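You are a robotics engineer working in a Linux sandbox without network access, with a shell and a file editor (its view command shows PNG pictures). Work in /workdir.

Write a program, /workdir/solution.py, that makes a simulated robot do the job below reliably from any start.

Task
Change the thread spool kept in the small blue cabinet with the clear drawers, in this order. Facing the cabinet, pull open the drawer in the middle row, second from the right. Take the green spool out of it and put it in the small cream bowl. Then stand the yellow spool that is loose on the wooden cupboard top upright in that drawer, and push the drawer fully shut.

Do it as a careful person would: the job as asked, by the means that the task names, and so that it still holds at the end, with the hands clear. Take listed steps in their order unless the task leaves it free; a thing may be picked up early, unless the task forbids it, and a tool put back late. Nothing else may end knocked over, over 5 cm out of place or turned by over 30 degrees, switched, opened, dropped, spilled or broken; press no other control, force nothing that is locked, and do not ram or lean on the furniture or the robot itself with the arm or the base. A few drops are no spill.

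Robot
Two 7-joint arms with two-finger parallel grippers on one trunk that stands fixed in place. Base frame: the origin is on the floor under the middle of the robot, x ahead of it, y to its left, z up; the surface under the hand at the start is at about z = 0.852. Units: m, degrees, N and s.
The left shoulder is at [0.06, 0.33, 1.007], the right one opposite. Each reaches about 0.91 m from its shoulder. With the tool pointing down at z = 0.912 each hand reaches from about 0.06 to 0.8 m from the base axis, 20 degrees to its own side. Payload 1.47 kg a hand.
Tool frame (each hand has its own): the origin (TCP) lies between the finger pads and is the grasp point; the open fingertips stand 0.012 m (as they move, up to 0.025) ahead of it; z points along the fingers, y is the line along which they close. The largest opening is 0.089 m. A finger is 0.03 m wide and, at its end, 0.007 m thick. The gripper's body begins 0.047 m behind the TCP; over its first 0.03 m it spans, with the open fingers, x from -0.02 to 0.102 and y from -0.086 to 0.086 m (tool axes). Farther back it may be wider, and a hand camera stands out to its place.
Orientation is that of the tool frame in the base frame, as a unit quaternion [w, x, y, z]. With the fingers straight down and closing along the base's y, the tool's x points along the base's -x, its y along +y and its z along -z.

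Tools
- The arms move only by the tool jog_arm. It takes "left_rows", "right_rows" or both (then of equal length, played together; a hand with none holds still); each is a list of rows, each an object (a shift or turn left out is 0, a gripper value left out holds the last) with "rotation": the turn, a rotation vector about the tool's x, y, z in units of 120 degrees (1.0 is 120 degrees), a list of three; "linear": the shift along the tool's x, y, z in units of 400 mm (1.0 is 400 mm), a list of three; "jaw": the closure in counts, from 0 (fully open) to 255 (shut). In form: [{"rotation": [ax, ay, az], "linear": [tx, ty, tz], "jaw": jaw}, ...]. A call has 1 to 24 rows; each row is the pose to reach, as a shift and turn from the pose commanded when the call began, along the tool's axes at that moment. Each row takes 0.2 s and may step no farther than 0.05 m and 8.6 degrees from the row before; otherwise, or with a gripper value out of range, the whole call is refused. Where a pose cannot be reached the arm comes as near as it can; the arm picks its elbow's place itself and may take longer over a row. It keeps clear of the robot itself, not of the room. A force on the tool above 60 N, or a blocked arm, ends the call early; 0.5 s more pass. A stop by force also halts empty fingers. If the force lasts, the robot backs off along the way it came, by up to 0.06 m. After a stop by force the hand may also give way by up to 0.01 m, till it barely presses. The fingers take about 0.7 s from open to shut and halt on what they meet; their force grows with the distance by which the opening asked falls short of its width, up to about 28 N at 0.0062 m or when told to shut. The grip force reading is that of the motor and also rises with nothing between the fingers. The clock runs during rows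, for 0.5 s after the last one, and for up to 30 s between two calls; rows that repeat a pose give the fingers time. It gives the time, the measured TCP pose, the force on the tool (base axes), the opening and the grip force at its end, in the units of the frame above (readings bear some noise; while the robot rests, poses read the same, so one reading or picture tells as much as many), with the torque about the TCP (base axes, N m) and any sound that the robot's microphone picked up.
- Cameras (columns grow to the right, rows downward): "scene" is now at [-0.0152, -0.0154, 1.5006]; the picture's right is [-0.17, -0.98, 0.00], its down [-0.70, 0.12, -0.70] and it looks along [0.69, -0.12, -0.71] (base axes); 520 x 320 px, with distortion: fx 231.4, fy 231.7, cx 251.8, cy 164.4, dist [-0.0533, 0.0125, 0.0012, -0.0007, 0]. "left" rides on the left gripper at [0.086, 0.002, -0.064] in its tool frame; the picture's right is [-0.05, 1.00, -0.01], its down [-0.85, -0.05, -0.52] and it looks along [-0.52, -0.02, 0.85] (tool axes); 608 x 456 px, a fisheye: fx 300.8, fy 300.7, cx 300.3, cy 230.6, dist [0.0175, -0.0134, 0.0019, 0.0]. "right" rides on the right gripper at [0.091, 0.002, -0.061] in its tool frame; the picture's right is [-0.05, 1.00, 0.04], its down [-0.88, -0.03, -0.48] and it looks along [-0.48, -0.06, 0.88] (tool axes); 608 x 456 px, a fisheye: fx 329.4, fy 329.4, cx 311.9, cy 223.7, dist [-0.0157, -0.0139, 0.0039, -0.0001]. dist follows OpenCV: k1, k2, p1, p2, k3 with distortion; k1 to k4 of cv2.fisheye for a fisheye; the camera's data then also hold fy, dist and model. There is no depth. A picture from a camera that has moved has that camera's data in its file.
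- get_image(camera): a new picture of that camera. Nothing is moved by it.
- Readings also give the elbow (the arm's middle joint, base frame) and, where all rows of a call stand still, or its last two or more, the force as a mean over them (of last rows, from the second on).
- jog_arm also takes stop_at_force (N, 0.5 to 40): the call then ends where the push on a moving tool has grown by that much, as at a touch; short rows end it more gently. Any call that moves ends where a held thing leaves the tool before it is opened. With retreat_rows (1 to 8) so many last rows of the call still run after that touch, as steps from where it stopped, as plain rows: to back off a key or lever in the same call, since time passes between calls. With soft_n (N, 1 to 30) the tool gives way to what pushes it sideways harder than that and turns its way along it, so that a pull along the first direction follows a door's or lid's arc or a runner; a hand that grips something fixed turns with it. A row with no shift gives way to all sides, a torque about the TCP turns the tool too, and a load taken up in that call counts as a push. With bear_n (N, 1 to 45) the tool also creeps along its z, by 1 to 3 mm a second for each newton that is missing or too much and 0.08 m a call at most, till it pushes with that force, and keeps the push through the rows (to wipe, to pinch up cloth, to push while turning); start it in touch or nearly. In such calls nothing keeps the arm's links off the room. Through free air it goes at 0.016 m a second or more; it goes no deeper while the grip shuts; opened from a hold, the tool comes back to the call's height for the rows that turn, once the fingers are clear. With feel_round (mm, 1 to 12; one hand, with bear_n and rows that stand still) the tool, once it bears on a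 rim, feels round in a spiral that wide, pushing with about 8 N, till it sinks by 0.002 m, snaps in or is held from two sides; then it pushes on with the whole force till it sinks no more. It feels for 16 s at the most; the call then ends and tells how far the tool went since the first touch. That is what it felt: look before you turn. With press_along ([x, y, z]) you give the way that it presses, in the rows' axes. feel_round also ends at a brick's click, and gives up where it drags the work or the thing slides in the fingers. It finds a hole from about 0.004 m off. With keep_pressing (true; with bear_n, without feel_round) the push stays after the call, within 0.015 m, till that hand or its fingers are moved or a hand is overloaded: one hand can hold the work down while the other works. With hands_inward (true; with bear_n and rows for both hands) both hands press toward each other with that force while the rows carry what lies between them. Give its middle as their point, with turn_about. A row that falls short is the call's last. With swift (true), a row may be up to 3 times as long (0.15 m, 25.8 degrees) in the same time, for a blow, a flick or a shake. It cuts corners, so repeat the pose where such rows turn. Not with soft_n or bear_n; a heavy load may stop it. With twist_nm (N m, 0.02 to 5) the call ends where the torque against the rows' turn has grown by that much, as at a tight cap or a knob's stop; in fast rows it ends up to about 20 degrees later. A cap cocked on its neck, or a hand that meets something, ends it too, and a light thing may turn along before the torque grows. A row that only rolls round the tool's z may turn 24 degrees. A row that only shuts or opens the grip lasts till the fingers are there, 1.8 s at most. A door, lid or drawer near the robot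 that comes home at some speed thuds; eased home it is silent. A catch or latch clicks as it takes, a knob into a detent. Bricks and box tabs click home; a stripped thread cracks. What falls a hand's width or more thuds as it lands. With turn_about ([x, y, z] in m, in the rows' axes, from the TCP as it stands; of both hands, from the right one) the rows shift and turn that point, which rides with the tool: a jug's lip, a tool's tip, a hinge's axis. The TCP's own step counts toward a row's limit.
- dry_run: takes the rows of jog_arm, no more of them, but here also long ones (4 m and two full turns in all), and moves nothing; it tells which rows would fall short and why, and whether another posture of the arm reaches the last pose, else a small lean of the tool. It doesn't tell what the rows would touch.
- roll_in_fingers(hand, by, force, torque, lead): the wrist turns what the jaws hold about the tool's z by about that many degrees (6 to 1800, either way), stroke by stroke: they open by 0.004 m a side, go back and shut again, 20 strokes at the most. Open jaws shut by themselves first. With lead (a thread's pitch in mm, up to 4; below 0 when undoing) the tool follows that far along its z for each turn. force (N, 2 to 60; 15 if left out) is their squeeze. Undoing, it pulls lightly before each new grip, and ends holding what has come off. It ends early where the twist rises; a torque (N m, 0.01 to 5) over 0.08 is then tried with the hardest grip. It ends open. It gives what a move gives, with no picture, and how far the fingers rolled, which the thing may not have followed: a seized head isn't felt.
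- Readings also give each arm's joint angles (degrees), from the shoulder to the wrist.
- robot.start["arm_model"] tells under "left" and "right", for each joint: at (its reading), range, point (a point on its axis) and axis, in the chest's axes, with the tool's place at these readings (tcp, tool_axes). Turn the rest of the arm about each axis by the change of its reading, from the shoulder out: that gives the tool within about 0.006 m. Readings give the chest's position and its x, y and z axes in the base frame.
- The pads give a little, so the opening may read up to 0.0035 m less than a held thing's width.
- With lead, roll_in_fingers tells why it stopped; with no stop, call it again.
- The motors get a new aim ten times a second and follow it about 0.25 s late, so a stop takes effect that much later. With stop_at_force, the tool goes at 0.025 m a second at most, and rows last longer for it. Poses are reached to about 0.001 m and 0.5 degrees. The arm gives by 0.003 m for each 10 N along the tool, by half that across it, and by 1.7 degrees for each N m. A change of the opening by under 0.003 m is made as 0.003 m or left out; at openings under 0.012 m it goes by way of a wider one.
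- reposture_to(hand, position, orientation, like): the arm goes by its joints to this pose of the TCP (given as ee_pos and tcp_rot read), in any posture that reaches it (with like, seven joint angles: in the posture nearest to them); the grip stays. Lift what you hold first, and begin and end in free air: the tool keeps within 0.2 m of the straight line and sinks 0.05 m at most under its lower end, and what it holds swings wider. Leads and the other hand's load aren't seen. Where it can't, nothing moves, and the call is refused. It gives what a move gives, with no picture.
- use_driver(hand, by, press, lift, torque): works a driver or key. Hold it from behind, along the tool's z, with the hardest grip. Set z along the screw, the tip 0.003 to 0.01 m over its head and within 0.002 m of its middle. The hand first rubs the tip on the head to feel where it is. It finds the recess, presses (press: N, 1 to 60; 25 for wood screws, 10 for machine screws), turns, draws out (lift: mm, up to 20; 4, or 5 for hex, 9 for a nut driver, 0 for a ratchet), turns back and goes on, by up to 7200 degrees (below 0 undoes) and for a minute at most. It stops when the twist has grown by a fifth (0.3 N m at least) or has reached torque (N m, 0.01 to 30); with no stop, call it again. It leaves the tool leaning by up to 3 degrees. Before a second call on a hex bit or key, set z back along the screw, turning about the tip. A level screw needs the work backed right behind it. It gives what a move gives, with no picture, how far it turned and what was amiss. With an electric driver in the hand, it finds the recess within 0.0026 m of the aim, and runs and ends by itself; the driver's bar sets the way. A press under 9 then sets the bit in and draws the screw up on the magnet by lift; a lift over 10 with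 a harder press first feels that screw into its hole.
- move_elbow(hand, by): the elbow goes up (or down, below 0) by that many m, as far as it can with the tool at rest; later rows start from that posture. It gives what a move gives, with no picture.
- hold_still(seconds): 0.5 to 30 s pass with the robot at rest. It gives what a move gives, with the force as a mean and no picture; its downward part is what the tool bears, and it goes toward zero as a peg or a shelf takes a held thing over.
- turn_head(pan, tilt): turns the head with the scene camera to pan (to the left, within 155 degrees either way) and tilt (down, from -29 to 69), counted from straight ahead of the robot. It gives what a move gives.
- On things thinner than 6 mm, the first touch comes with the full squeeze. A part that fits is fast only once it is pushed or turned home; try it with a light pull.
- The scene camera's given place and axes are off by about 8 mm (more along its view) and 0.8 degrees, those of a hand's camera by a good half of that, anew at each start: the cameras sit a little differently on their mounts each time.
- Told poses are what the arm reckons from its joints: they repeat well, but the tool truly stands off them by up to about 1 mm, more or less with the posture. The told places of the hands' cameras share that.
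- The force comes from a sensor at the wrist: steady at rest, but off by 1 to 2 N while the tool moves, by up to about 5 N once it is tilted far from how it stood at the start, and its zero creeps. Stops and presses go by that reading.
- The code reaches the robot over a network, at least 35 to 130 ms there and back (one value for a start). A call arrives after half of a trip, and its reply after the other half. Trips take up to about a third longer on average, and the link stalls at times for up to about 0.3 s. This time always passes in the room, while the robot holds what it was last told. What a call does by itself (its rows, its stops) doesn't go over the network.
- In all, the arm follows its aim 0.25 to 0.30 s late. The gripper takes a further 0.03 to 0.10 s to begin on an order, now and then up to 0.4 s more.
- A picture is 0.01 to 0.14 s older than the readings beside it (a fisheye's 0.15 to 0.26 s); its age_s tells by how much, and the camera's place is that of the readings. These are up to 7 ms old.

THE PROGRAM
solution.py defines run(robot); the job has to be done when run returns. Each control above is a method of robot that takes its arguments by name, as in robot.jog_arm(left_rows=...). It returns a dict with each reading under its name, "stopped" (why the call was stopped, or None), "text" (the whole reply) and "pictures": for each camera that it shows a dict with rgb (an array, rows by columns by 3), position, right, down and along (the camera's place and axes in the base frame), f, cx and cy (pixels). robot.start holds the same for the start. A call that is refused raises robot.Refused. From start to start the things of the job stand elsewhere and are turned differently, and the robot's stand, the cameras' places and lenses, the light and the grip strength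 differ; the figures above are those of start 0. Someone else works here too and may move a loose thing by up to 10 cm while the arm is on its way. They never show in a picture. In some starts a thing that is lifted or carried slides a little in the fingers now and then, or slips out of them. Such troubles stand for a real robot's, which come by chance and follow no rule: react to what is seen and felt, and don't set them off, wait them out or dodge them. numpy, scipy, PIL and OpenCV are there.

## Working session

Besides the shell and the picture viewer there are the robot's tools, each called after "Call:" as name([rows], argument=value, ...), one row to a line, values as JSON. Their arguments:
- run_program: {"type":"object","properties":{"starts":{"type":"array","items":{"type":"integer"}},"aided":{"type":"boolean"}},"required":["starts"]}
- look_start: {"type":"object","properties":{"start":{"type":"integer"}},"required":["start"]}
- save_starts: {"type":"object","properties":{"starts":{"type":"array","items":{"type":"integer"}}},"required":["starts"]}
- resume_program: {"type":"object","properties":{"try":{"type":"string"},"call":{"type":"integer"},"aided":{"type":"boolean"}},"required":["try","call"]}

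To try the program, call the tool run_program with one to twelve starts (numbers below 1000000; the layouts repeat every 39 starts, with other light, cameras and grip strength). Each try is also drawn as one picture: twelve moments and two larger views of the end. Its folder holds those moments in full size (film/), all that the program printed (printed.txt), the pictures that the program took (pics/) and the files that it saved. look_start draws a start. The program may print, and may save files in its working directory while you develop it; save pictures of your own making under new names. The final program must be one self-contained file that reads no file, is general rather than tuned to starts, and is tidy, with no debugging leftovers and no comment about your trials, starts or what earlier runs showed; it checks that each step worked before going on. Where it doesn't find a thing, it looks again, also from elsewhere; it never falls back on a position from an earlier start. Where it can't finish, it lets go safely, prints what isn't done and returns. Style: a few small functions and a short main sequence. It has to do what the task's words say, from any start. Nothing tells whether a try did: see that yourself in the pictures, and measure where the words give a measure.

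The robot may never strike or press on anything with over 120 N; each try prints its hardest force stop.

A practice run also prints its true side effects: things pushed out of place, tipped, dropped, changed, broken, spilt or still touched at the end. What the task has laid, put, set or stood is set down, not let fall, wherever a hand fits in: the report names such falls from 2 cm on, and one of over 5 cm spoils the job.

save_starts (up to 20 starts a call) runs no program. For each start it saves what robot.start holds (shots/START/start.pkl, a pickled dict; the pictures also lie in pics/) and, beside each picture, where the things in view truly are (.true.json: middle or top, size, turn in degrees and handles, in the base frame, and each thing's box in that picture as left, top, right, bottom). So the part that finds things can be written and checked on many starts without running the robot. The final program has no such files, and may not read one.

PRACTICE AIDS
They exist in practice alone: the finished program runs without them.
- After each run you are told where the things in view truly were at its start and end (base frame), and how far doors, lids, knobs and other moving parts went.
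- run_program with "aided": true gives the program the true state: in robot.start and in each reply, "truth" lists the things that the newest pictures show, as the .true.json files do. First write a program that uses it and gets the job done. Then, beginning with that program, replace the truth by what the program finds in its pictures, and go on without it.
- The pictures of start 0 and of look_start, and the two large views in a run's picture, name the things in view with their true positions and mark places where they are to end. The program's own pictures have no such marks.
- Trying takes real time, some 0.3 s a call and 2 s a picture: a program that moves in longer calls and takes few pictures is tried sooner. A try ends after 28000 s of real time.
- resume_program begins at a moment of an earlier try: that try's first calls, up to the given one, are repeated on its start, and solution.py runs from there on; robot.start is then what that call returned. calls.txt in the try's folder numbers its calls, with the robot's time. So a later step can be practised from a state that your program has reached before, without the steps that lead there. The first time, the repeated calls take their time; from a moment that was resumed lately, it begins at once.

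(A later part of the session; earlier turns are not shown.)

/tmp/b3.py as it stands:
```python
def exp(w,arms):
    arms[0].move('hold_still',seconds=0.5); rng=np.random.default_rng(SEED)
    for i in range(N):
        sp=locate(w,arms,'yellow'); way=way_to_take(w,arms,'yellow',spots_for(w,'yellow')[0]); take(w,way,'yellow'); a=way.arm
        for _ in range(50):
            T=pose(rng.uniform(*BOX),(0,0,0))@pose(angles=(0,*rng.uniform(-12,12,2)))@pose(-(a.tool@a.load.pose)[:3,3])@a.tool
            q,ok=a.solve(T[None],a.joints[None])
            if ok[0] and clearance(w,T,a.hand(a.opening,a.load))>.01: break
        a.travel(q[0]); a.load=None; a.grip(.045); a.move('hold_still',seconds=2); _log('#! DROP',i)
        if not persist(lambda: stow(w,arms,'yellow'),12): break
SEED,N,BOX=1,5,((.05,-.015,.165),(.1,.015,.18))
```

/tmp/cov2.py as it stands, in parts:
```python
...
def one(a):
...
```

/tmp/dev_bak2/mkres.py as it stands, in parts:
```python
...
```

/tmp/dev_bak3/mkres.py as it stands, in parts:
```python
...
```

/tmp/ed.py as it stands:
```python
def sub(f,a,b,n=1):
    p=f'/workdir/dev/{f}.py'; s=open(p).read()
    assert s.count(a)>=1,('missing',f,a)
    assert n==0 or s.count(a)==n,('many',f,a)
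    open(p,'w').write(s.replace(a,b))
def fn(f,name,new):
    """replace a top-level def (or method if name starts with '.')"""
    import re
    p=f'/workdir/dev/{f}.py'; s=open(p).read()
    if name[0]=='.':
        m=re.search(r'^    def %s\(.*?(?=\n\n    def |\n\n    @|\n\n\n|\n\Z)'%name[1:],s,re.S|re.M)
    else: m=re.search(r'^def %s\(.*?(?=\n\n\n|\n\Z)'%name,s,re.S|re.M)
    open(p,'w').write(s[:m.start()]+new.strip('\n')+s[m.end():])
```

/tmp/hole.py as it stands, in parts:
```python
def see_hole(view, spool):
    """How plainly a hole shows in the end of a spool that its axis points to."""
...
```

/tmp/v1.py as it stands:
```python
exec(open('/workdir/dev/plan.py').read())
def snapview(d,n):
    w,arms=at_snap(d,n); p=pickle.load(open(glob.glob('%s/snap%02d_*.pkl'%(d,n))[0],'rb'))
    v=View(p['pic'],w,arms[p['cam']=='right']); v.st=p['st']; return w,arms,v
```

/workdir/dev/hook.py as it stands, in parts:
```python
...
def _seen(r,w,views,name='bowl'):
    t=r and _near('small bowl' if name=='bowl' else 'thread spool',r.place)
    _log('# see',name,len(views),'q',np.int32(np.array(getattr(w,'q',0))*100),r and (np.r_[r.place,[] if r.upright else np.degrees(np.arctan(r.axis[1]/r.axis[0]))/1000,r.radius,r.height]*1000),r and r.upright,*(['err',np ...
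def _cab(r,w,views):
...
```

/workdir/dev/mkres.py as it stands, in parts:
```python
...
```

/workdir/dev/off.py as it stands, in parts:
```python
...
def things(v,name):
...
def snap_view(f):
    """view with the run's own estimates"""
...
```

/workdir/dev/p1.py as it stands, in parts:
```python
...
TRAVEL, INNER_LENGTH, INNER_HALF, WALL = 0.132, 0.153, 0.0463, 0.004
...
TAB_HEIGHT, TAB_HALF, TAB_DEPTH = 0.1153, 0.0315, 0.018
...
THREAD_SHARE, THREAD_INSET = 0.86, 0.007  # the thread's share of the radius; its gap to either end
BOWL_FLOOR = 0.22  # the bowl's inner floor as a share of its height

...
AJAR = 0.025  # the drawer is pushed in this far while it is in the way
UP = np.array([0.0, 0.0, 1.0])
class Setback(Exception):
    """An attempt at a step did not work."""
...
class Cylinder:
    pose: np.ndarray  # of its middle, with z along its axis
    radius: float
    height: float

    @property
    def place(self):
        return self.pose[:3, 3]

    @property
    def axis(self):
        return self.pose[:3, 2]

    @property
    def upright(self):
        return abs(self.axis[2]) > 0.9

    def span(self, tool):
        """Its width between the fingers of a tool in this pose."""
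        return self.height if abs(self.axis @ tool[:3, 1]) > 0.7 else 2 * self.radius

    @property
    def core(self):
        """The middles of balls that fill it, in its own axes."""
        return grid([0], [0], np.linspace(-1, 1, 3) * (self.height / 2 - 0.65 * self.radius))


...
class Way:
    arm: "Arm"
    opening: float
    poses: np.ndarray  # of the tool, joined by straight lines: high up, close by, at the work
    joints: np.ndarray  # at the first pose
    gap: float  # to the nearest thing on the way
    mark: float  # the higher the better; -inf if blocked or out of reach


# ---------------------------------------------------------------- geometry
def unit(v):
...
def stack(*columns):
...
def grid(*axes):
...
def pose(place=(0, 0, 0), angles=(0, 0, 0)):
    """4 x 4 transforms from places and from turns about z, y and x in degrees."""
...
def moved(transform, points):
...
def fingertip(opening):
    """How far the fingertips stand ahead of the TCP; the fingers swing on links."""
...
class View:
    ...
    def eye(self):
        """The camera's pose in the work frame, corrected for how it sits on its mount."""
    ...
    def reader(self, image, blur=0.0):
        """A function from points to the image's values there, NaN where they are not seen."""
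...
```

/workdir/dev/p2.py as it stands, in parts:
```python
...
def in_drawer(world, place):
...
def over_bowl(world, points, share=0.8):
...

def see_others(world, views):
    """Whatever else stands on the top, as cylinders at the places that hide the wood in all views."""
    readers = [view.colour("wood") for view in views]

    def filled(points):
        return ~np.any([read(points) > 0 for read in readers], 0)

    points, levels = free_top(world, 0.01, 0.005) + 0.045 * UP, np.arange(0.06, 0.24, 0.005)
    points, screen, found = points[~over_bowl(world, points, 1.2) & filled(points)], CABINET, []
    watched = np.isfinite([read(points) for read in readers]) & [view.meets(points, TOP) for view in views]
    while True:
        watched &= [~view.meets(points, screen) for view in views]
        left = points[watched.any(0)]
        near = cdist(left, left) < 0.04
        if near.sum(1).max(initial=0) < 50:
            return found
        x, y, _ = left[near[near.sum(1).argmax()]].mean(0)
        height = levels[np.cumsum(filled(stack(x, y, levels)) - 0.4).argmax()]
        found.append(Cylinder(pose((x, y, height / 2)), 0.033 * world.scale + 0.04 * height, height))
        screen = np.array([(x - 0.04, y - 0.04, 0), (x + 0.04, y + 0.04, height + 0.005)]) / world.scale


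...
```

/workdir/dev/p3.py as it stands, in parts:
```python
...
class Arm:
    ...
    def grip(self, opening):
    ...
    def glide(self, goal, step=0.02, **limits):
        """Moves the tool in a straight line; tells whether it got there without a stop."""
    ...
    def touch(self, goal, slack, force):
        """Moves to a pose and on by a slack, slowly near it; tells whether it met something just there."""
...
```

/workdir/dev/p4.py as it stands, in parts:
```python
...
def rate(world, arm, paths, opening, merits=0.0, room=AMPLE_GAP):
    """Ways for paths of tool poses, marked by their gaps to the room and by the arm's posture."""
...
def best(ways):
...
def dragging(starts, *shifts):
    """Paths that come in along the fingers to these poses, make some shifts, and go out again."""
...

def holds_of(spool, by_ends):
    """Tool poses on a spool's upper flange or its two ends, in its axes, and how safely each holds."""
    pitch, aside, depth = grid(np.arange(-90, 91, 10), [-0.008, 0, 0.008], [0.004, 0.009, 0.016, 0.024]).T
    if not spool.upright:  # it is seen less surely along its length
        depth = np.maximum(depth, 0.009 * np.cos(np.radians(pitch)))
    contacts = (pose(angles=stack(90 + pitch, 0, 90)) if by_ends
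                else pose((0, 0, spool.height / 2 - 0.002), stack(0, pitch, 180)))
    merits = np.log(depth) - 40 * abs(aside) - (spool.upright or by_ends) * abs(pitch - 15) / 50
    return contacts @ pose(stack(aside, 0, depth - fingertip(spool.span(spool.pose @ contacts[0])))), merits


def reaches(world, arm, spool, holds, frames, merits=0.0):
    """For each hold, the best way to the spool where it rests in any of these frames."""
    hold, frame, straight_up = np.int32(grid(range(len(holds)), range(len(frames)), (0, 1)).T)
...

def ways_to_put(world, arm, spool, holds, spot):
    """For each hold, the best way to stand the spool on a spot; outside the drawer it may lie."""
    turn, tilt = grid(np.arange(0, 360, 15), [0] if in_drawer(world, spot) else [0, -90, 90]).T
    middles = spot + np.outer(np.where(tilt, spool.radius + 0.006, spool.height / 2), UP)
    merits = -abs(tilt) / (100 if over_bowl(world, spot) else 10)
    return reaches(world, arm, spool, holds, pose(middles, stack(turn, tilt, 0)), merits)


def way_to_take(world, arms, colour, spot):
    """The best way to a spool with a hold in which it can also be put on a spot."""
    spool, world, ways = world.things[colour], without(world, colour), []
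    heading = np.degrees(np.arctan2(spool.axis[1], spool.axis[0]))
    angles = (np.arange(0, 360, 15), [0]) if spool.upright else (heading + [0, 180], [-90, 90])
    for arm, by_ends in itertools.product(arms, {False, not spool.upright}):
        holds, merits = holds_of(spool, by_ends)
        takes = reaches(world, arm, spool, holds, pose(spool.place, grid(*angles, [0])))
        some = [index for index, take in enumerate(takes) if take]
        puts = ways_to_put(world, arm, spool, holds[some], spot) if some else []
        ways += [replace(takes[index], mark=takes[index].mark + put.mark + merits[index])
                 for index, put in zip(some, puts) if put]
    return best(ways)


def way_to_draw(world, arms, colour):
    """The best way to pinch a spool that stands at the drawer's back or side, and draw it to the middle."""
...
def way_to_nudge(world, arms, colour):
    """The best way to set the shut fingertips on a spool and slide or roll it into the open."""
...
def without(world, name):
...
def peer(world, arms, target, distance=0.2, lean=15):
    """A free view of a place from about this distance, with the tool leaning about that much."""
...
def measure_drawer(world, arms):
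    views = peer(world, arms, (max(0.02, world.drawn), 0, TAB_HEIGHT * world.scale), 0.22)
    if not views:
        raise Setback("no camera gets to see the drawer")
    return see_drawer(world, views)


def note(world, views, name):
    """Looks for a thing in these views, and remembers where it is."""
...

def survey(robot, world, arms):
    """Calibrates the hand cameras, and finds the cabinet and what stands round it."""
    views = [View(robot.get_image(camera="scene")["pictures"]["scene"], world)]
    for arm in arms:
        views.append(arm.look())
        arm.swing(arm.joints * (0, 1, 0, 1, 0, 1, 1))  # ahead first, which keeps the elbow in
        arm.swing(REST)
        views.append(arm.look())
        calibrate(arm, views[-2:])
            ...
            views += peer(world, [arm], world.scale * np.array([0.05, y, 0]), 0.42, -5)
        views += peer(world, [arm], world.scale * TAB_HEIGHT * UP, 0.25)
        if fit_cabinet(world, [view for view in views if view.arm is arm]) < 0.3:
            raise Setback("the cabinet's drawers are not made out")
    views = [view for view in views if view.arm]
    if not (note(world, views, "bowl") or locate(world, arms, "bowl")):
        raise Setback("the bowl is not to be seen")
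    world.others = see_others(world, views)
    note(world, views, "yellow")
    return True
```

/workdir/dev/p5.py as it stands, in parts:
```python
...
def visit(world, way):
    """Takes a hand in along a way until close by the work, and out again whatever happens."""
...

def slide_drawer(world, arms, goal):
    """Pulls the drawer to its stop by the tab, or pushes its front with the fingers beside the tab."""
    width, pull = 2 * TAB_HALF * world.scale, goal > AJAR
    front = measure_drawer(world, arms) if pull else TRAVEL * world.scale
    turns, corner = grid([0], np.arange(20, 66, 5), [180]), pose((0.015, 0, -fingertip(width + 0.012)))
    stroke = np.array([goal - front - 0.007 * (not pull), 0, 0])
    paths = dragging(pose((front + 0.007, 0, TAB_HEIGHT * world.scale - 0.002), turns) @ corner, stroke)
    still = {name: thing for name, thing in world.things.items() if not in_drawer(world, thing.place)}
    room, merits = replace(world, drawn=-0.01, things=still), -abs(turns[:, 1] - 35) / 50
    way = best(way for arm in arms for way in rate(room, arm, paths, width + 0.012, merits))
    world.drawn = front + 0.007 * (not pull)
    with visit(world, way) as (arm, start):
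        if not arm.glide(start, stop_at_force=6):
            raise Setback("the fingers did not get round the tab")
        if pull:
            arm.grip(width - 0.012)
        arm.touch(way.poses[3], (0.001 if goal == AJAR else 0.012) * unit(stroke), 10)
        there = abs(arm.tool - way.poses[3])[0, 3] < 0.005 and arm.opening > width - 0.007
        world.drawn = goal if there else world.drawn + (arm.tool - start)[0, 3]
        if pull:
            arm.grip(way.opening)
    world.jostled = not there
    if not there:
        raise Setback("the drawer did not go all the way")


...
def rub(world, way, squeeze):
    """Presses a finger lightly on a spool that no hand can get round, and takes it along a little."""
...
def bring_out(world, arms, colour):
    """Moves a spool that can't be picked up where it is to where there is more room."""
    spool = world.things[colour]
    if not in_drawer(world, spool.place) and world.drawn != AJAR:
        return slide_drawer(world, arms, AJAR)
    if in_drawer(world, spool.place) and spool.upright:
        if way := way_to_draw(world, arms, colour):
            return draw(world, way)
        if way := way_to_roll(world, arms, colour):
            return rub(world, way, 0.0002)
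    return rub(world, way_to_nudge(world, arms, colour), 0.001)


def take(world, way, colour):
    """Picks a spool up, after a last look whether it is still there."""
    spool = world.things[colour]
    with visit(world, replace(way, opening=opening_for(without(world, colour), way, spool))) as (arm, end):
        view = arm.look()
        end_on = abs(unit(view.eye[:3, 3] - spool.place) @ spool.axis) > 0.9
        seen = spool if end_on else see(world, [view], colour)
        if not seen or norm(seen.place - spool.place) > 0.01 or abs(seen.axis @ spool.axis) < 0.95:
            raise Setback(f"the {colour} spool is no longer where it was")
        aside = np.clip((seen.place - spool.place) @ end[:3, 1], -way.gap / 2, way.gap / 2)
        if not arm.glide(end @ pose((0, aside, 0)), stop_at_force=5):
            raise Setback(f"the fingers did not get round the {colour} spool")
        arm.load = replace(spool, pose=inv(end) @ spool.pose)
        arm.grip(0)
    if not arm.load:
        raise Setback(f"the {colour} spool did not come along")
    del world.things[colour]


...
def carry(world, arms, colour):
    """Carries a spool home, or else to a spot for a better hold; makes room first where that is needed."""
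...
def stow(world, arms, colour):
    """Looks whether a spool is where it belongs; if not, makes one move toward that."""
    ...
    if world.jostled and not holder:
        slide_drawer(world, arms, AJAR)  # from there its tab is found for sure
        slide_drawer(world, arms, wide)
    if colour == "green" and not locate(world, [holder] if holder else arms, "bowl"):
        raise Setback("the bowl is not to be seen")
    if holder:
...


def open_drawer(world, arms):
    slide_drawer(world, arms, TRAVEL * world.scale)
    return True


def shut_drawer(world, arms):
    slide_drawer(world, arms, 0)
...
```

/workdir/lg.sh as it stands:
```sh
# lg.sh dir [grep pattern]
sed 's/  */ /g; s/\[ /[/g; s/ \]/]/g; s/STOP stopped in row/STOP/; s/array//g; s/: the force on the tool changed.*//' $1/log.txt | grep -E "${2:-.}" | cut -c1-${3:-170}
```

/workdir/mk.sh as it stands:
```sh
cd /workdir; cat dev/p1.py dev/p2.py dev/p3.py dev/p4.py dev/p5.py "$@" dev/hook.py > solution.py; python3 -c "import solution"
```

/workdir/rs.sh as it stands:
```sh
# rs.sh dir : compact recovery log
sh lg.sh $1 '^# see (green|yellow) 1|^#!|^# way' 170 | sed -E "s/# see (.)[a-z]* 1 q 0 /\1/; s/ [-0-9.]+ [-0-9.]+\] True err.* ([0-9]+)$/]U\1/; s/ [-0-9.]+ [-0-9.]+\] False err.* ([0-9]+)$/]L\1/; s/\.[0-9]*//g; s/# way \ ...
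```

```bash
cd /workdir && sed -i 's/\.upright/.standing/g; s/def upright/def standing/' dev/p[1-5].py dev/hook.py /tmp/c7.py && python3 - <<'E'
import sys; sys.path.insert(0,'/tmp')
from ed import *
sub('p1','BOWL_FLOOR = 0.22','BOWL_FLOOR = 0.17')
sub('p1','''    def span(self, tool):''','''    @property
    def flipped(self):
        return replace(self, pose=self.pose @ pose(angles=(0, 180, 0)))

    def span(self, tool):''')
sub('p1','''-inf if blocked or out of reach
''','''-inf if blocked or out of reach
    hold: np.ndarray = None  # the tool's pose in the axes of the spool that it takes
''')
sub('p2','''def see_others(''','''def see_hole(view, spool):
    """Whether a hole shows in the end of a spool that its axis points to."""
    read, turns = view.reader(np.log(view.rgb[..., 2] + 10)), np.radians(np.arange(0, 360, 45))
    offsets = np.linspace(-0.3, 0.3, 13) * spool.radius
    middles = grid(offsets, offsets, [spool.height / 2])
    rings = middles[:, None] + 0.45 * spool.radius * stack(np.cos(turns), np.sin(turns), 0)
    return np.any(read(moved(spool.pose, rings)).min(1) - read(moved(spool.pose, middles)) > 0.08)


def see_others(''')
sub('p4','''def survey(''','''def orient(world, arms, spool):
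    """The spool with its axis toward its top, which is the end with the hole."""
    unseen = spool
    for aside, lean in ((0.1, 15), (-0.1, -10)):
        for view in peer(world, arms, spool.place + spool.axis * (aside, aside, 0), lean=lean):
            facing = spool if (view.eye[:3, 3] - spool.place) @ spool.axis > 0 else spool.flipped
            if see_hole(view, facing):
                return facing
            unseen = facing.flipped
    return unseen


def survey(''')
fn('p4','holds_of','''
def holds_of(spool, by_ends):
    """Tool poses across a spool's flange or on its two ends, in its axes, and how safely each holds."""
    flanges = [180 * (spool.axis[2] < 0)] if spool.standing or by_ends else [0, 180]
    flange, pitch, aside, depth = grid(flanges, np.arange(-90, 91, 10), [-0.008, 0, 0.008],
                                       [0.004, 0.009, 0.016, 0.024]).T
    if not spool.standing:  # it is seen less surely along its length
        depth = np.maximum(depth, 0.009 * np.cos(np.radians(pitch)))
    contacts = (pose(angles=stack(90 + pitch, 0, 90)) if by_ends else
                pose(angles=stack(0, flange, 0)) @ pose((0, 0, spool.height / 2 - 0.002), stack(0, pitch, 180)))
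    merits = np.log(depth) - 40 * abs(aside) - (spool.standing or by_ends) * abs(pitch - 15) / 50
    return contacts @ pose(stack(aside, 0, depth - fingertip(spool.span(spool.pose @ contacts[0])))), merits
''')
fn('p4','ways_to_put','''
def ways_to_put(world, arm, spool, holds, spot):
    """For each hold, the best way to stand the spool on a spot; outside the drawer it may lie."""
    inside, in_bowl = in_drawer(world, spot), over_bowl(world, spot)
    turn, tilt = grid(np.arange(0, 360, 15), [0] if inside else [0, -90, 90, 180][:3 + in_bowl]).T
    rise = np.where(tilt % 180, spool.radius + 0.006, spool.height / 2)
    frames = pose(spot + np.outer(rise, UP), stack(turn, tilt, 0))
    merits = -1.0 * (tilt != 0) if in_bowl else 9 * frames[:, 2, 2] + 2 * frames[:, 0, 2]  # top up, or else near
    return reaches(world, arm, spool, holds, frames, merits)
''')
fn('p4','way_to_take','''
def way_to_take(world, arms, colour, spot):
    """The best way to a spool with a hold in which it can also be put on a spot."""
    spool, world, ways = world.things[colour], without(world, colour), []
    heading = np.degrees(np.arctan2(spool.axis[1], spool.axis[0]))
    angles = (grid(np.arange(0, 360, 15), [180 * (spool.axis[2] < 0)], [0]) if spool.standing
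              else [(heading, 90, 0), (heading + 180, -90, 0)])
    for arm, by_ends in itertools.product(arms, {False, not spool.standing}):
        holds, merits = holds_of(spool, by_ends)
        takes = reaches(world, arm, spool, holds, pose(spool.place, angles))
        some = [index for index, take in enumerate(takes) if take]
        puts = ways_to_put(world, arm, spool, holds[some], spot) if some else []
        ways += [replace(takes[index], mark=takes[index].mark + put.mark + merits[index], hold=holds[index])
                 for index, put in zip(some, puts) if put]
    return best(ways)
''')
sub('p4','[180 * (spool.axis[2] < 0)] if spool.standing or by_ends else [0, 180]','[180 * (spool.axis[2] < 0)] if spool.standing else [0, 180]')
sub('p4','''    contacts = (pose(angles=stack(90 + pitch, 0, 90)) if by_ends else
                pose(angles=stack(0, flange, 0)) @ pose((0, 0, spool.height / 2 - 0.002), stack(0, pitch, 180)))
''','''    contacts = pose(angles=stack(0, flip, 0)) @ (
        pose(angles=stack(90 + pitch, 0, 90)) if by_ends
        else pose((0, 0, spool.height / 2 - 0.002), stack(0, pitch, 180)))
''')
sub('p4','flanges = [180','flips = [180')
sub('p4','''    flange, pitch, aside, depth = grid(flanges, np.arange(-90, 91, 10), [-0.008, 0, 0.008],
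                                       [0.004''','''    flip, pitch, aside, depth = grid(flips, np.arange(-90, 91, 10), [-0.008, 0, 0.008],
                                     [0.004''')
sub('p5','arm.load = replace(spool, pose=inv(end) @ spool.pose)','arm.load = replace(spool, pose=inv(way.hold))')
sub('p5','def slide_drawer(world, arms, goal):','def slide_drawer(world, arms, goal, brisk=False):')
sub('p5','''            arm.grip(width - 0.012)
''','''            arm.grip(width - 0.012)
        if brisk:
            arm.glide(pose(-0.01 * unit(stroke)) @ way.poses[3], 0.03)
''')
sub('p5','''    return rub(world, way_to_nudge(world, arms, colour), 0.001)
''','''    way = way_to_nudge(world, arms, colour)
    if way or spool.standing or not in_drawer(world, spool.place):
        return rub(world, way, 0.001)
    slide_drawer(world, arms, AJAR)
    return slide_drawer(world, arms, TRAVEL * world.scale, brisk=True)  # the spool rolls on as the drawer stops
''')
sub('p5','''    home = {"green": not inside and over_bowl(world, spool.place), "yellow": inside and spool.standing}
    return home[colour] or carry(world, arms, colour)
''','''    if colour == "green":
        return (not inside and over_bowl(world, spool.place)) or carry(world, arms, colour)
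    world.things[colour] = spool = orient(world, arms, spool)
    return (inside and spool.axis[2] > 0.9) or carry(world, arms, colour)
''')
E
sh mk.sh; python3 /tmp/t4.py 3 2>&1 | tail -5; time python3 /tmp/cov2.py 8; grep -n get_image runs/035_start97/calls.txt | sed -n 37,40p;  sh lg.sh runs/035_start97 'SNAP 1[3-6]'
cp runs/034_start97/start.pkl runs/035_start97/
sed -i "s/^    for i in range(N):/    if not persist(lambda: stow(w,arms,'yellow'),12): return\n    for i in range(N):/; s/^SEED,N,BOX=1,5/SEED,N,BOX=2,4/" /tmp/b3.py; python3 dev/mkres.py runs/035_start97 15 /tmp/b3.py
```

```text
3 | g  l y0 p40 up gap6.1 m-14.3 d9 > l y15 p40 up gap12.0 m-4.2 | y  r y0 p40 ax gap12.0 m-5.1 d9 > r y0 p40 up gap12.0 m4.8 4s
8 [0, 30, 60, 90, 135]
0.0 -- N9 R5 R5 R6 N9 | N2 N9 N9 R4 R4 N9 | -- N6 N8 N9 R2 R2 | -- -- N8 N5 N9 N5 | N2 N8 N9 N9 R2 R2
0.5 N3 N7 N9 N9 N8 N7 | N5 N8 N9 N8 R6 N8 | -- N5 N8 N9 R2 R2 | -- -- N7 N9 N8 N5 | -- N8 N9 R4 R2 N9
1.0 -- N4 N5 N7 N7 N5 | -- N6 N8 N7 N9 N9 | -- N2 N6 N9 N8 R3 | -- -- N7 N9 N9 N4 | -- N8 N8 R4 R2 N3
209:209 356.4 s get_image
212:212 360.5 s get_image
215:215 363.9 s get_image
218:218 367.2 s get_image
100 SNAP 13 right
103 SNAP 14 right
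106 SNAP 15 right
109 SNAP 16 right
real	0m41.786s
user	1m19.847s
sys	0m1.072s
```

Call:
resume_program(try="035_start97", call=215, aided=true)

```text
start 97: the program ran to its end; ended at 904 s after 267 calls; force stops 0; side effects: thread spool tipped; picture: runs/041_start97/film.png
truly, at the start (base frame, m): middle third trimmings cabinet drawer middle [0.653, 0.156, 0.925], slid to 0.0256 (shut 0.0, open 0.13); thread spool middle [0.652, 0.168, 0.932], turned -16.0 degrees; small bowl middle [0.397, 0.122, 0.853], turned -108.0 degrees; thread spool middle [0.592, -0.08, 0.851], turned 47.0 degrees; middle third trimmings cabinet drawer inside top [0.654, 0.156, 0.91], turned -92.0 degrees; button middle [0.634, 0.032, 0.982], turned 108.0 degrees; dial middle [0.488, -0.043, 0.877], turned to 0.0 degrees (shut 0.0, open 355.0); top right trimmings cabinet drawer middle [0.674, 0.049, 0.995], slid to 0.0 (shut 0.0, open 0.13); drying timer middle [0.488, -0.043, 0.846], turned -92.0 degrees; button middle [0.637, 0.04, 0.912], turned -39.0 degrees; middle right trimmings cabinet drawer middle [0.674, 0.049, 0.925], slid to 0.0 (shut 0.0, open 0.13); button middle [0.664, 0.058, 0.912], turned -58.0 degrees; button middle [0.654, 0.138, 0.982], turned -60.0 degrees; button middle [0.615, 0.038, 0.842], turned -85.0 degrees; top third trimmings cabinet drawer middle [0.678, 0.155, 0.995], slid to 0.0 (shut 0.0, open 0.13); water bottle cap middle [0.62, -0.372, 1.028], turned -92.0 degrees
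truly, at the end (base frame, m): middle third trimmings cabinet drawer middle [0.653, 0.156, 0.925], slid to 0.0248 (shut 0.0, open 0.13); thread spool middle [0.399, 0.122, 0.858], turned -38.0 degrees; small bowl middle [0.397, 0.122, 0.853], turned -108.0 degrees; middle third trimmings cabinet drawer inside top [0.655, 0.156, 0.91], turned -92.0 degrees; button middle [0.633, 0.275, 0.982], turned -92.0 degrees; button middle [0.654, 0.138, 0.982], turned -60.0 degrees; dial middle [0.488, -0.043, 0.877], turned to 0.0 degrees (shut 0.0, open 355.0); button middle [0.634, 0.032, 0.982], turned 108.0 degrees; drying timer middle [0.488, -0.043, 0.846], turned -92.0 degrees; top third trimmings cabinet drawer middle [0.678, 0.155, 0.995], slid to 0.0 (shut 0.0, open 0.13); button middle [0.655, 0.296, 0.982], turned -23.0 degrees; button middle [0.637, 0.04, 0.912], turned -39.0 degrees; top right trimmings cabinet drawer middle [0.674, 0.049, 0.995], slid to 0.0 (shut 0.0, open 0.13); top second trimmings cabinet drawer middle [0.683, 0.261, 0.995], slid to 0.0 (shut 0.0, open 0.13); thread spool middle [0.649, 0.162, 0.863], turned -92.0 degrees; button middle [0.615, 0.038, 0.842], turned -85.0 degrees
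truly, parts that move: middle third trimmings cabinet drawer slides from 0 (shut) to 130 (open) mm: 25.6 at the start, 24.8 to 126.7 on the way, 24.8 at the end; dial turns from 0 (shut) to 355 (open) degrees: 0 at the start, 0 to 0 on the way, 0 at the end; top right trimmings cabinet drawer slides from 0 (shut) to 130 (open) mm: 0 at the start, 0 to 0 on the way, 0 at the end; middle right trimmings cabinet drawer slides from 0 (shut) to 130 (open) mm: 0 at the start, 0 to 0 on the way, 0 at the end; top third trimmings cabinet drawer slides from 0 (shut) to 130 (open) mm: 0 at the start, 0 to 0 on the way, 0 at the end; top second trimmings cabinet drawer slides from 0 (shut) to 130 (open) mm: 0 at the start, 0 to 0 on the way, 0 at the end; bottom third trimmings cabinet drawer slides from 0 (shut) to 130 (open) mm: 0 at the start, 0 to 0 on the way, 0 at the end; middle second trimmings cabinet drawer slides from 0 (shut) to 130 (open) mm: 0 at the start, 0 to 0 on the way, 0 at the end
Trying again: the drawer did not go all the way
Trying again: the drawer did not go all the way
Trying again: the drawer did not go all the way
Trying again: the drawer did not go all the way
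Trying again: the drawer did not go all the way
Trying again: the drawer did not go all the way
Trying again: the drawer did not go all the way
Trying again: the drawer did not go all the way
Trying again: the drawer did not go all the way
Trying again: the drawer did not go all the way
Trying again: the drawer did not go all the way
Trying again: the drawer did not go all the way
cpu 7 calls 267
```

```bash
cd /workdir && sh rs.sh runs/041_start97 | cut -c1-1100
```

```text
y[-7 -8 95 78]L90|l 0, 30 gap 12|l 0, 30 gap 12|TA: the drawer did not go all the way|l 0, 30 gap 12|l 0, 30 gap 12|TA: the drawer did not go all the way|l 0, 30 gap 12|l 0, 30 gap 12|TA: the drawer did not go all the way|l 0, 30 gap 12|l 0, 30 gap 12|TA: the drawer did not go all the way|l 0, 30 gap 12|l 0, 30 gap 12|TA: the drawer did not go all the way|l 0, 30 gap 12|l 0, 30 gap 12|TA: the drawer did not go all the way|l 0, 30 gap 12|l 0, 30 gap 12|TA: the drawer did not go all the way|l 0, 30 gap 12|l 0, 30 gap 12|TA: the drawer did not go all the way|l 0, 30 gap 12|l 0, 30 gap 12|TA: the drawer did not go all the way|l 0, 30 gap 12|l 0, 30 gap 12|TA: the drawer did not go all the way|l 0, 30 gap 12|l 0, 30 gap 12|TA: the drawer did not go all the way|l 0, 30 gap 12|l 0, 30 gap 12|TA: the drawer did not go all the way|cpu 7 calls 267|
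```

```bash
cd /workdir && sh lg.sh runs/041_start97 . 130 | sed -n 5,32p | sed 's/ q\[[^]]*\]//'; cat > /tmp/v2.py <<'E'
exec(open('/tmp/v1.py').read())
v=snap_view(glob.glob('runs/041_start97/snap01_*')[0]); cv2.imwrite('/tmp/o.png',v.picture['rgb'][...,::-1])
E
python3 /tmp/v2.py
```

```text
6 377.7 rep l [282.8 -158.8 430.6] [24 19] F [0.1 0.4 0.2] op 44.6 dq 3 
7 379.4 rep r [89.9 335.4 413.3] [-10 16] F [-0.2 -0.5 0.1] op 49.2 dq 0 
8 381.1 rep r [45.3 72.3 272.9] [0 15] F [-0.2 -0. 0.] op 49.2 dq 1 
10 SNAP 1 right
11 384.2 rep r [88.4 340.1 412.6] [-10 16] F [-0.5 -0.3 -0.3] op 49.2 dq 6 
12 386.6 rep r [252.3 499.8 430.9] [-19 19] F [-0.2 0.2 -0.2] op 49.2 dq 3 
13 389.2 rep l [2.5 -139.1 296.5] [15 15] F [-0.3 0.5 0.2] op 44.6 dq 1 
15 SNAP 2 left
# way ('left', ([0, 30]), 'gap 12.0 mark -4.7')
16 393.1 jog l j45 [2.5 -139. 296.6] [15 15] F [-0.3 0.6 0.2] op 73.6 
17 395.2 rep l [217.5 -0.2 209.6] [0 30] F [-0.2 0.3 0.4] op 73.6 dq 0 
18 397.9 jog l 10 [186.4 -0.1 169.1] [0 30] F [-0.2 0.3 0.3] op 73.6 
19 401.0 jog l 6 [156.9 -0. 117.8] [0 30] F [-0.2 0.4 0.5] op 73.6 
20 406.0 jog l 13 [47.2 0.2 118.2] [0 30] F [-0.1 0.1 0.5] op 73.6 
21 407.1 jog l 10 [45.9 0.1 118.2] [0 30] F [-0.2 0.4 0.3] op 73.6 
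22 409.0 jog l [77.1 -0.1 169.5] [0 30] F [-0.2 0.5 0.2] op 73.6 
23 410.7 jog l [107.2 0.4 210.1] [0 30] F [-0.2 0.4 0.3] op 73.6 
24 412.5 rep l [26.5 -38.4 289.2] [0 15] F [-0. 0.3 0.3] op 73.6 dq 1 
26 SNAP 3 left
# drawer 37.0 [26.0]
# way ('left', ([0, 30]), 'gap 12.0 mark -4.6')
27 414.7 jog l j45 [26.8 -38.5 289.2] [0 15] F [-0.1 0.4 0.4] op 73.6 
28 416.5 rep l [125.7 0.4 209.7] [0 30] F [-0.5 0.3 0.2] op 73.6 dq 0 
29 419.1 jog l 10 [96. -0.6 169.6] [0 30] F [-0.3 0.4 0.3] op 73.6 
30 422.2 jog l 6 [66. 0. 116.6] [0 30] F [-0.1 0.6 0.2] op 73.6 
31 423.6 jog l j114 [66.1 0.1 116.7] [0 30] F [-0.1 0.4 0.2] op 49.5 
32 425.0 jog l [147.3 0. 119.] [0 30] F [-0.5 0.4 0.2] op 49.5 
33 428.7 jog l 10 [168.7 -0.3 117.5] [0 30] F [-0.2 0.3 0.3] op 49.5 
```

```bash
cd /workdir && python3 - <<'E'
import sys; sys.path.insert(0,'/tmp')
from ed import *
fn('p5','slide_drawer','''
def slide_drawer(world, arms, goal, brisk=False):
    """Pulls the drawer to its stop by the tab, or pushes its front with the fingers beside the tab."""
    width, pull = 2 * TAB_HALF * world.scale, goal > AJAR
    if not pull:
        world.drawn = TRAVEL * world.scale + 0.007
    stroke = np.array([goal - world.drawn, 0, 0])
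    way = way_to_slide(world, arms, world.drawn + 0.007 * pull, stroke)
    with visit(world, way) as (arm, start):
        if not arm.glide(start, stop_at_force=6):
            raise Setback("the fingers did not get round the tab")
        if pull:
            arm.grip(width - 0.012)
        if arm.opening < width - 0.007:
            raise Setback("the fingers missed the tab")
        if brisk:
            arm.glide(pose(-0.01 * unit(stroke)) @ way.poses[3], 0.03)
        arm.touch(way.poses[3], (0.001 if goal == AJAR else 0.012) * unit(stroke), 10)
        there = abs(arm.tool - way.poses[3])[0, 3] < 0.005 and arm.opening > width - 0.007
        world.drawn = goal if there else world.drawn + (arm.tool - start)[0, 3]
        if pull:
            arm.grip(way.opening)
    world.jostled = not there
    if not there:
        raise Setback("the drawer did not go all the way")


def open_drawer(world, arms):
    if world.jostled:  # a push puts it where its tab is found for sure
        slide_drawer(world, arms, AJAR if world.drawn > AJAR else 0)
    slide_drawer(world, arms, TRAVEL * world.scale)
    return True
''')
sub('p5','''def open_drawer(world, arms):
    slide_drawer(world, arms, TRAVEL * world.scale)
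    return True


''','')
sub('p5','''        slide_drawer(world, arms, AJAR)  # from there its tab is found for sure
        slide_drawer(world, arms, wide)
''','''        open_drawer(world, arms)
''')
sub('p4','def holds_of(','''def way_to_slide(world, arms, start, stroke):
    """The best way to bring the fingertips beside the drawer's tab at this x, and make a stroke."""
    opening, pitch = 2 * TAB_HALF * world.scale + 0.012, np.arange(20, 66, 5)
    starts = (pose((start, 0, TAB_HEIGHT * world.scale - 0.002), stack(0, pitch, 180))
              @ pose((0.015, 0, -fingertip(opening))))
    still = {name: thing for name, thing in world.things.items() if not in_drawer(world, thing.place)}
    world, paths = replace(world, drawn=-0.01, things=still), dragging(starts, stroke)
    return best(way for arm in arms for way in rate(world, arm, paths, opening, -abs(pitch - 35) / 50))


def holds_of(''')
sub('p4','''    note(world, views, "yellow")
''','''    note(world, views, "yellow")
    world.drawn = measure_drawer(world, arms)
''')
sub('p4','(max(0.02, world.drawn), 0, TAB_HEIGHT * world.scale)','(0.02, 0, TAB_HEIGHT * world.scale)')
E
grep -h "^# drawer" runs/01[5-8]*/log.txt runs/02[4-8]*/log.txt runs/034*/log.txt runs/041*/log.txt | sed 's/[][]//g' | awk '$4!=""{printf "%d:%d ", $4, ($3-$4)}' | tr ' ' '\n' | sort | uniq -c | awk '{printf "%s x%s, ",$2,$1}'; sh lg.sh runs/034_start97 '^# (cab|drawer)'
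```

```text
0:0 x79, 23:-1 x1, 24:-2 x3, 24:11 x1, 25:-1 x1, 25:-2 x7, 25:-3 x4, 25:11 x5, 25:8 x2, 25:9 x3, 26:-2 x2, 26:-3 x1, 26:11 x1, # cab 5.45 0.967 err [-2.2 1.7 -11.5]
# cab 0.49 0.982 err [0.2 1. -1.2]
# cab 1.06 0.971 err [2.1 0.4 0.7]
# drawer 23.0 [25.6]
# drawer 0.0 [-0.0]
```

```bash
cd /workdir && python3 dev/mkres.py runs/035_start97 15 /tmp/b3.py
```

```text
(no output)
```

Call:
resume_program(try="035_start97", call=215, aided=true)

```text
start 97: the program ran to its end; ended at 855 s after 274 calls; force stops 0; side effects: thread spool tipped; picture: runs/042_start97/film.png
truly, at the start (base frame, m): middle third trimmings cabinet drawer middle [0.653, 0.156, 0.925], slid to 0.0256 (shut 0.0, open 0.13); thread spool middle [0.652, 0.168, 0.932], turned -16.0 degrees; small bowl middle [0.397, 0.122, 0.853], turned -108.0 degrees; thread spool middle [0.592, -0.08, 0.851], turned 47.0 degrees; middle third trimmings cabinet drawer inside top [0.654, 0.156, 0.91], turned -92.0 degrees; button middle [0.634, 0.032, 0.982], turned 108.0 degrees; dial middle [0.488, -0.043, 0.877], turned to 0.0 degrees (shut 0.0, open 355.0); top right trimmings cabinet drawer middle [0.674, 0.049, 0.995], slid to 0.0 (shut 0.0, open 0.13); drying timer middle [0.488, -0.043, 0.846], turned -92.0 degrees; button middle [0.637, 0.04, 0.912], turned -39.0 degrees; middle right trimmings cabinet drawer middle [0.674, 0.049, 0.925], slid to 0.0 (shut 0.0, open 0.13); button middle [0.664, 0.058, 0.912], turned -58.0 degrees; button middle [0.654, 0.138, 0.982], turned -60.0 degrees; button middle [0.615, 0.038, 0.842], turned -85.0 degrees; top third trimmings cabinet drawer middle [0.678, 0.155, 0.995], slid to 0.0 (shut 0.0, open 0.13); water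 bottle cap middle [0.62, -0.372, 1.028], turned -92.0 degrees
truly, at the end (base frame, m): middle third trimmings cabinet drawer middle [0.557, 0.16, 0.925], slid to 0.121 (shut 0.0, open 0.13); thread spool middle [0.399, 0.122, 0.858], turned -38.0 degrees; small bowl middle [0.397, 0.122, 0.853], turned -108.0 degrees; thread spool middle [0.531, 0.173, 0.924], turned -161.0 degrees; middle third trimmings cabinet drawer inside top [0.559, 0.16, 0.91], turned -92.0 degrees; button middle [0.654, 0.138, 0.982], turned -60.0 degrees; button middle [0.633, 0.275, 0.982], turned -92.0 degrees; button middle [0.672, 0.161, 0.982], turned -88.0 degrees; top third trimmings cabinet drawer middle [0.678, 0.155, 0.995], slid to 0.0 (shut 0.0, open 0.13); button middle [0.655, 0.296, 0.982], turned -23.0 degrees; top second trimmings cabinet drawer middle [0.683, 0.261, 0.995], slid to 0.0 (shut 0.0, open 0.13); button middle [0.634, 0.032, 0.982], turned 108.0 degrees; top right trimmings cabinet drawer middle [0.674, 0.049, 0.995], slid to 0.0 (shut 0.0, open 0.13); middle second trimmings cabinet drawer middle [0.683, 0.261, 0.925], slid to 0.0 (shut 0.0, open 0.13); crayon middle [0.684, 0.247, 0.914], turned -1.0 degrees; button middle [0.637, 0.04, 0.912], turned -39.0 degrees
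truly, parts that move: middle third trimmings cabinet drawer slides from 0 (shut) to 130 (open) mm: 25.6 at the start, 25.6 to 129.6 on the way, 121 at the end; dial turns from 0 (shut) to 355 (open) degrees: 0 at the start, 0 to 0 on the way, 0 at the end; top right trimmings cabinet drawer slides from 0 (shut) to 130 (open) mm: 0 at the start, 0 to 0 on the way, 0 at the end; middle right trimmings cabinet drawer slides from 0 (shut) to 130 (open) mm: 0 at the start, 0 to 0 on the way, 0 at the end; top third trimmings cabinet drawer slides from 0 (shut) to 130 (open) mm: 0 at the start, 0 to 0 on the way, 0 at the end; top second trimmings cabinet drawer slides from 0 (shut) to 130 (open) mm: 0 at the start, 0 to 0 on the way, 0 at the end; top left trimmings cabinet drawer slides from 0 (shut) to 130 (open) mm: 0 at the start, 0 to 0 on the way, 0 at the end; middle second trimmings cabinet drawer slides from 0 (shut) to 130 (open) mm: 0 at the start, 0 to 0 on the way, 0 at the end
Trying again: the spool was not felt
cpu 31 calls 274
```

```bash
cd /workdir && sed -i "s/ | tr '\\\\n' '|' | sed 's.DROP/ | awk '{k=substr(\$0,1,2)==\"y[\"; if(p \&\& !k) print l; if(!k) print; p=k; l=\$0} END{if(p) print l}'&/" rs.sh; sh rs.sh runs/042_start97 | cut -c1-1100
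```

```text
y[-7 -8 95 78]L90|l 0, 30 gap 12|l 0, 30 gap 12|y[48 -17 95 79]L90|l 0, 25 gap 11|y[46 -17 95 79]L90|l 0, 25 gap 11|TA: the spool was not felt|l 0, 30 gap 12|l 0, 30 gap 12|y[38 -15 95 79]L90|l 30, 35 gap 8|y[37 -15 95 79]L90|l 30, 35 gap 8|y[41 -16 95 79]L90|l 30, 35 gap 8|y[67 -16 95 -70]L90|l 30, 0 gap 5|y[69 -14 95 -69]L90|l 30, 0 gap 4|y[67 -15 95 -69]L90|l 30, 0 gap 5|y[67 -14 95 -69]L90|l 30, 0 gap 6|y[67 -14 95 -69]L90|l 30, 0 gap 6|y[72 -12 95 -69]L90|l 30, 0 gap 7|cpu 31 calls 274|
```

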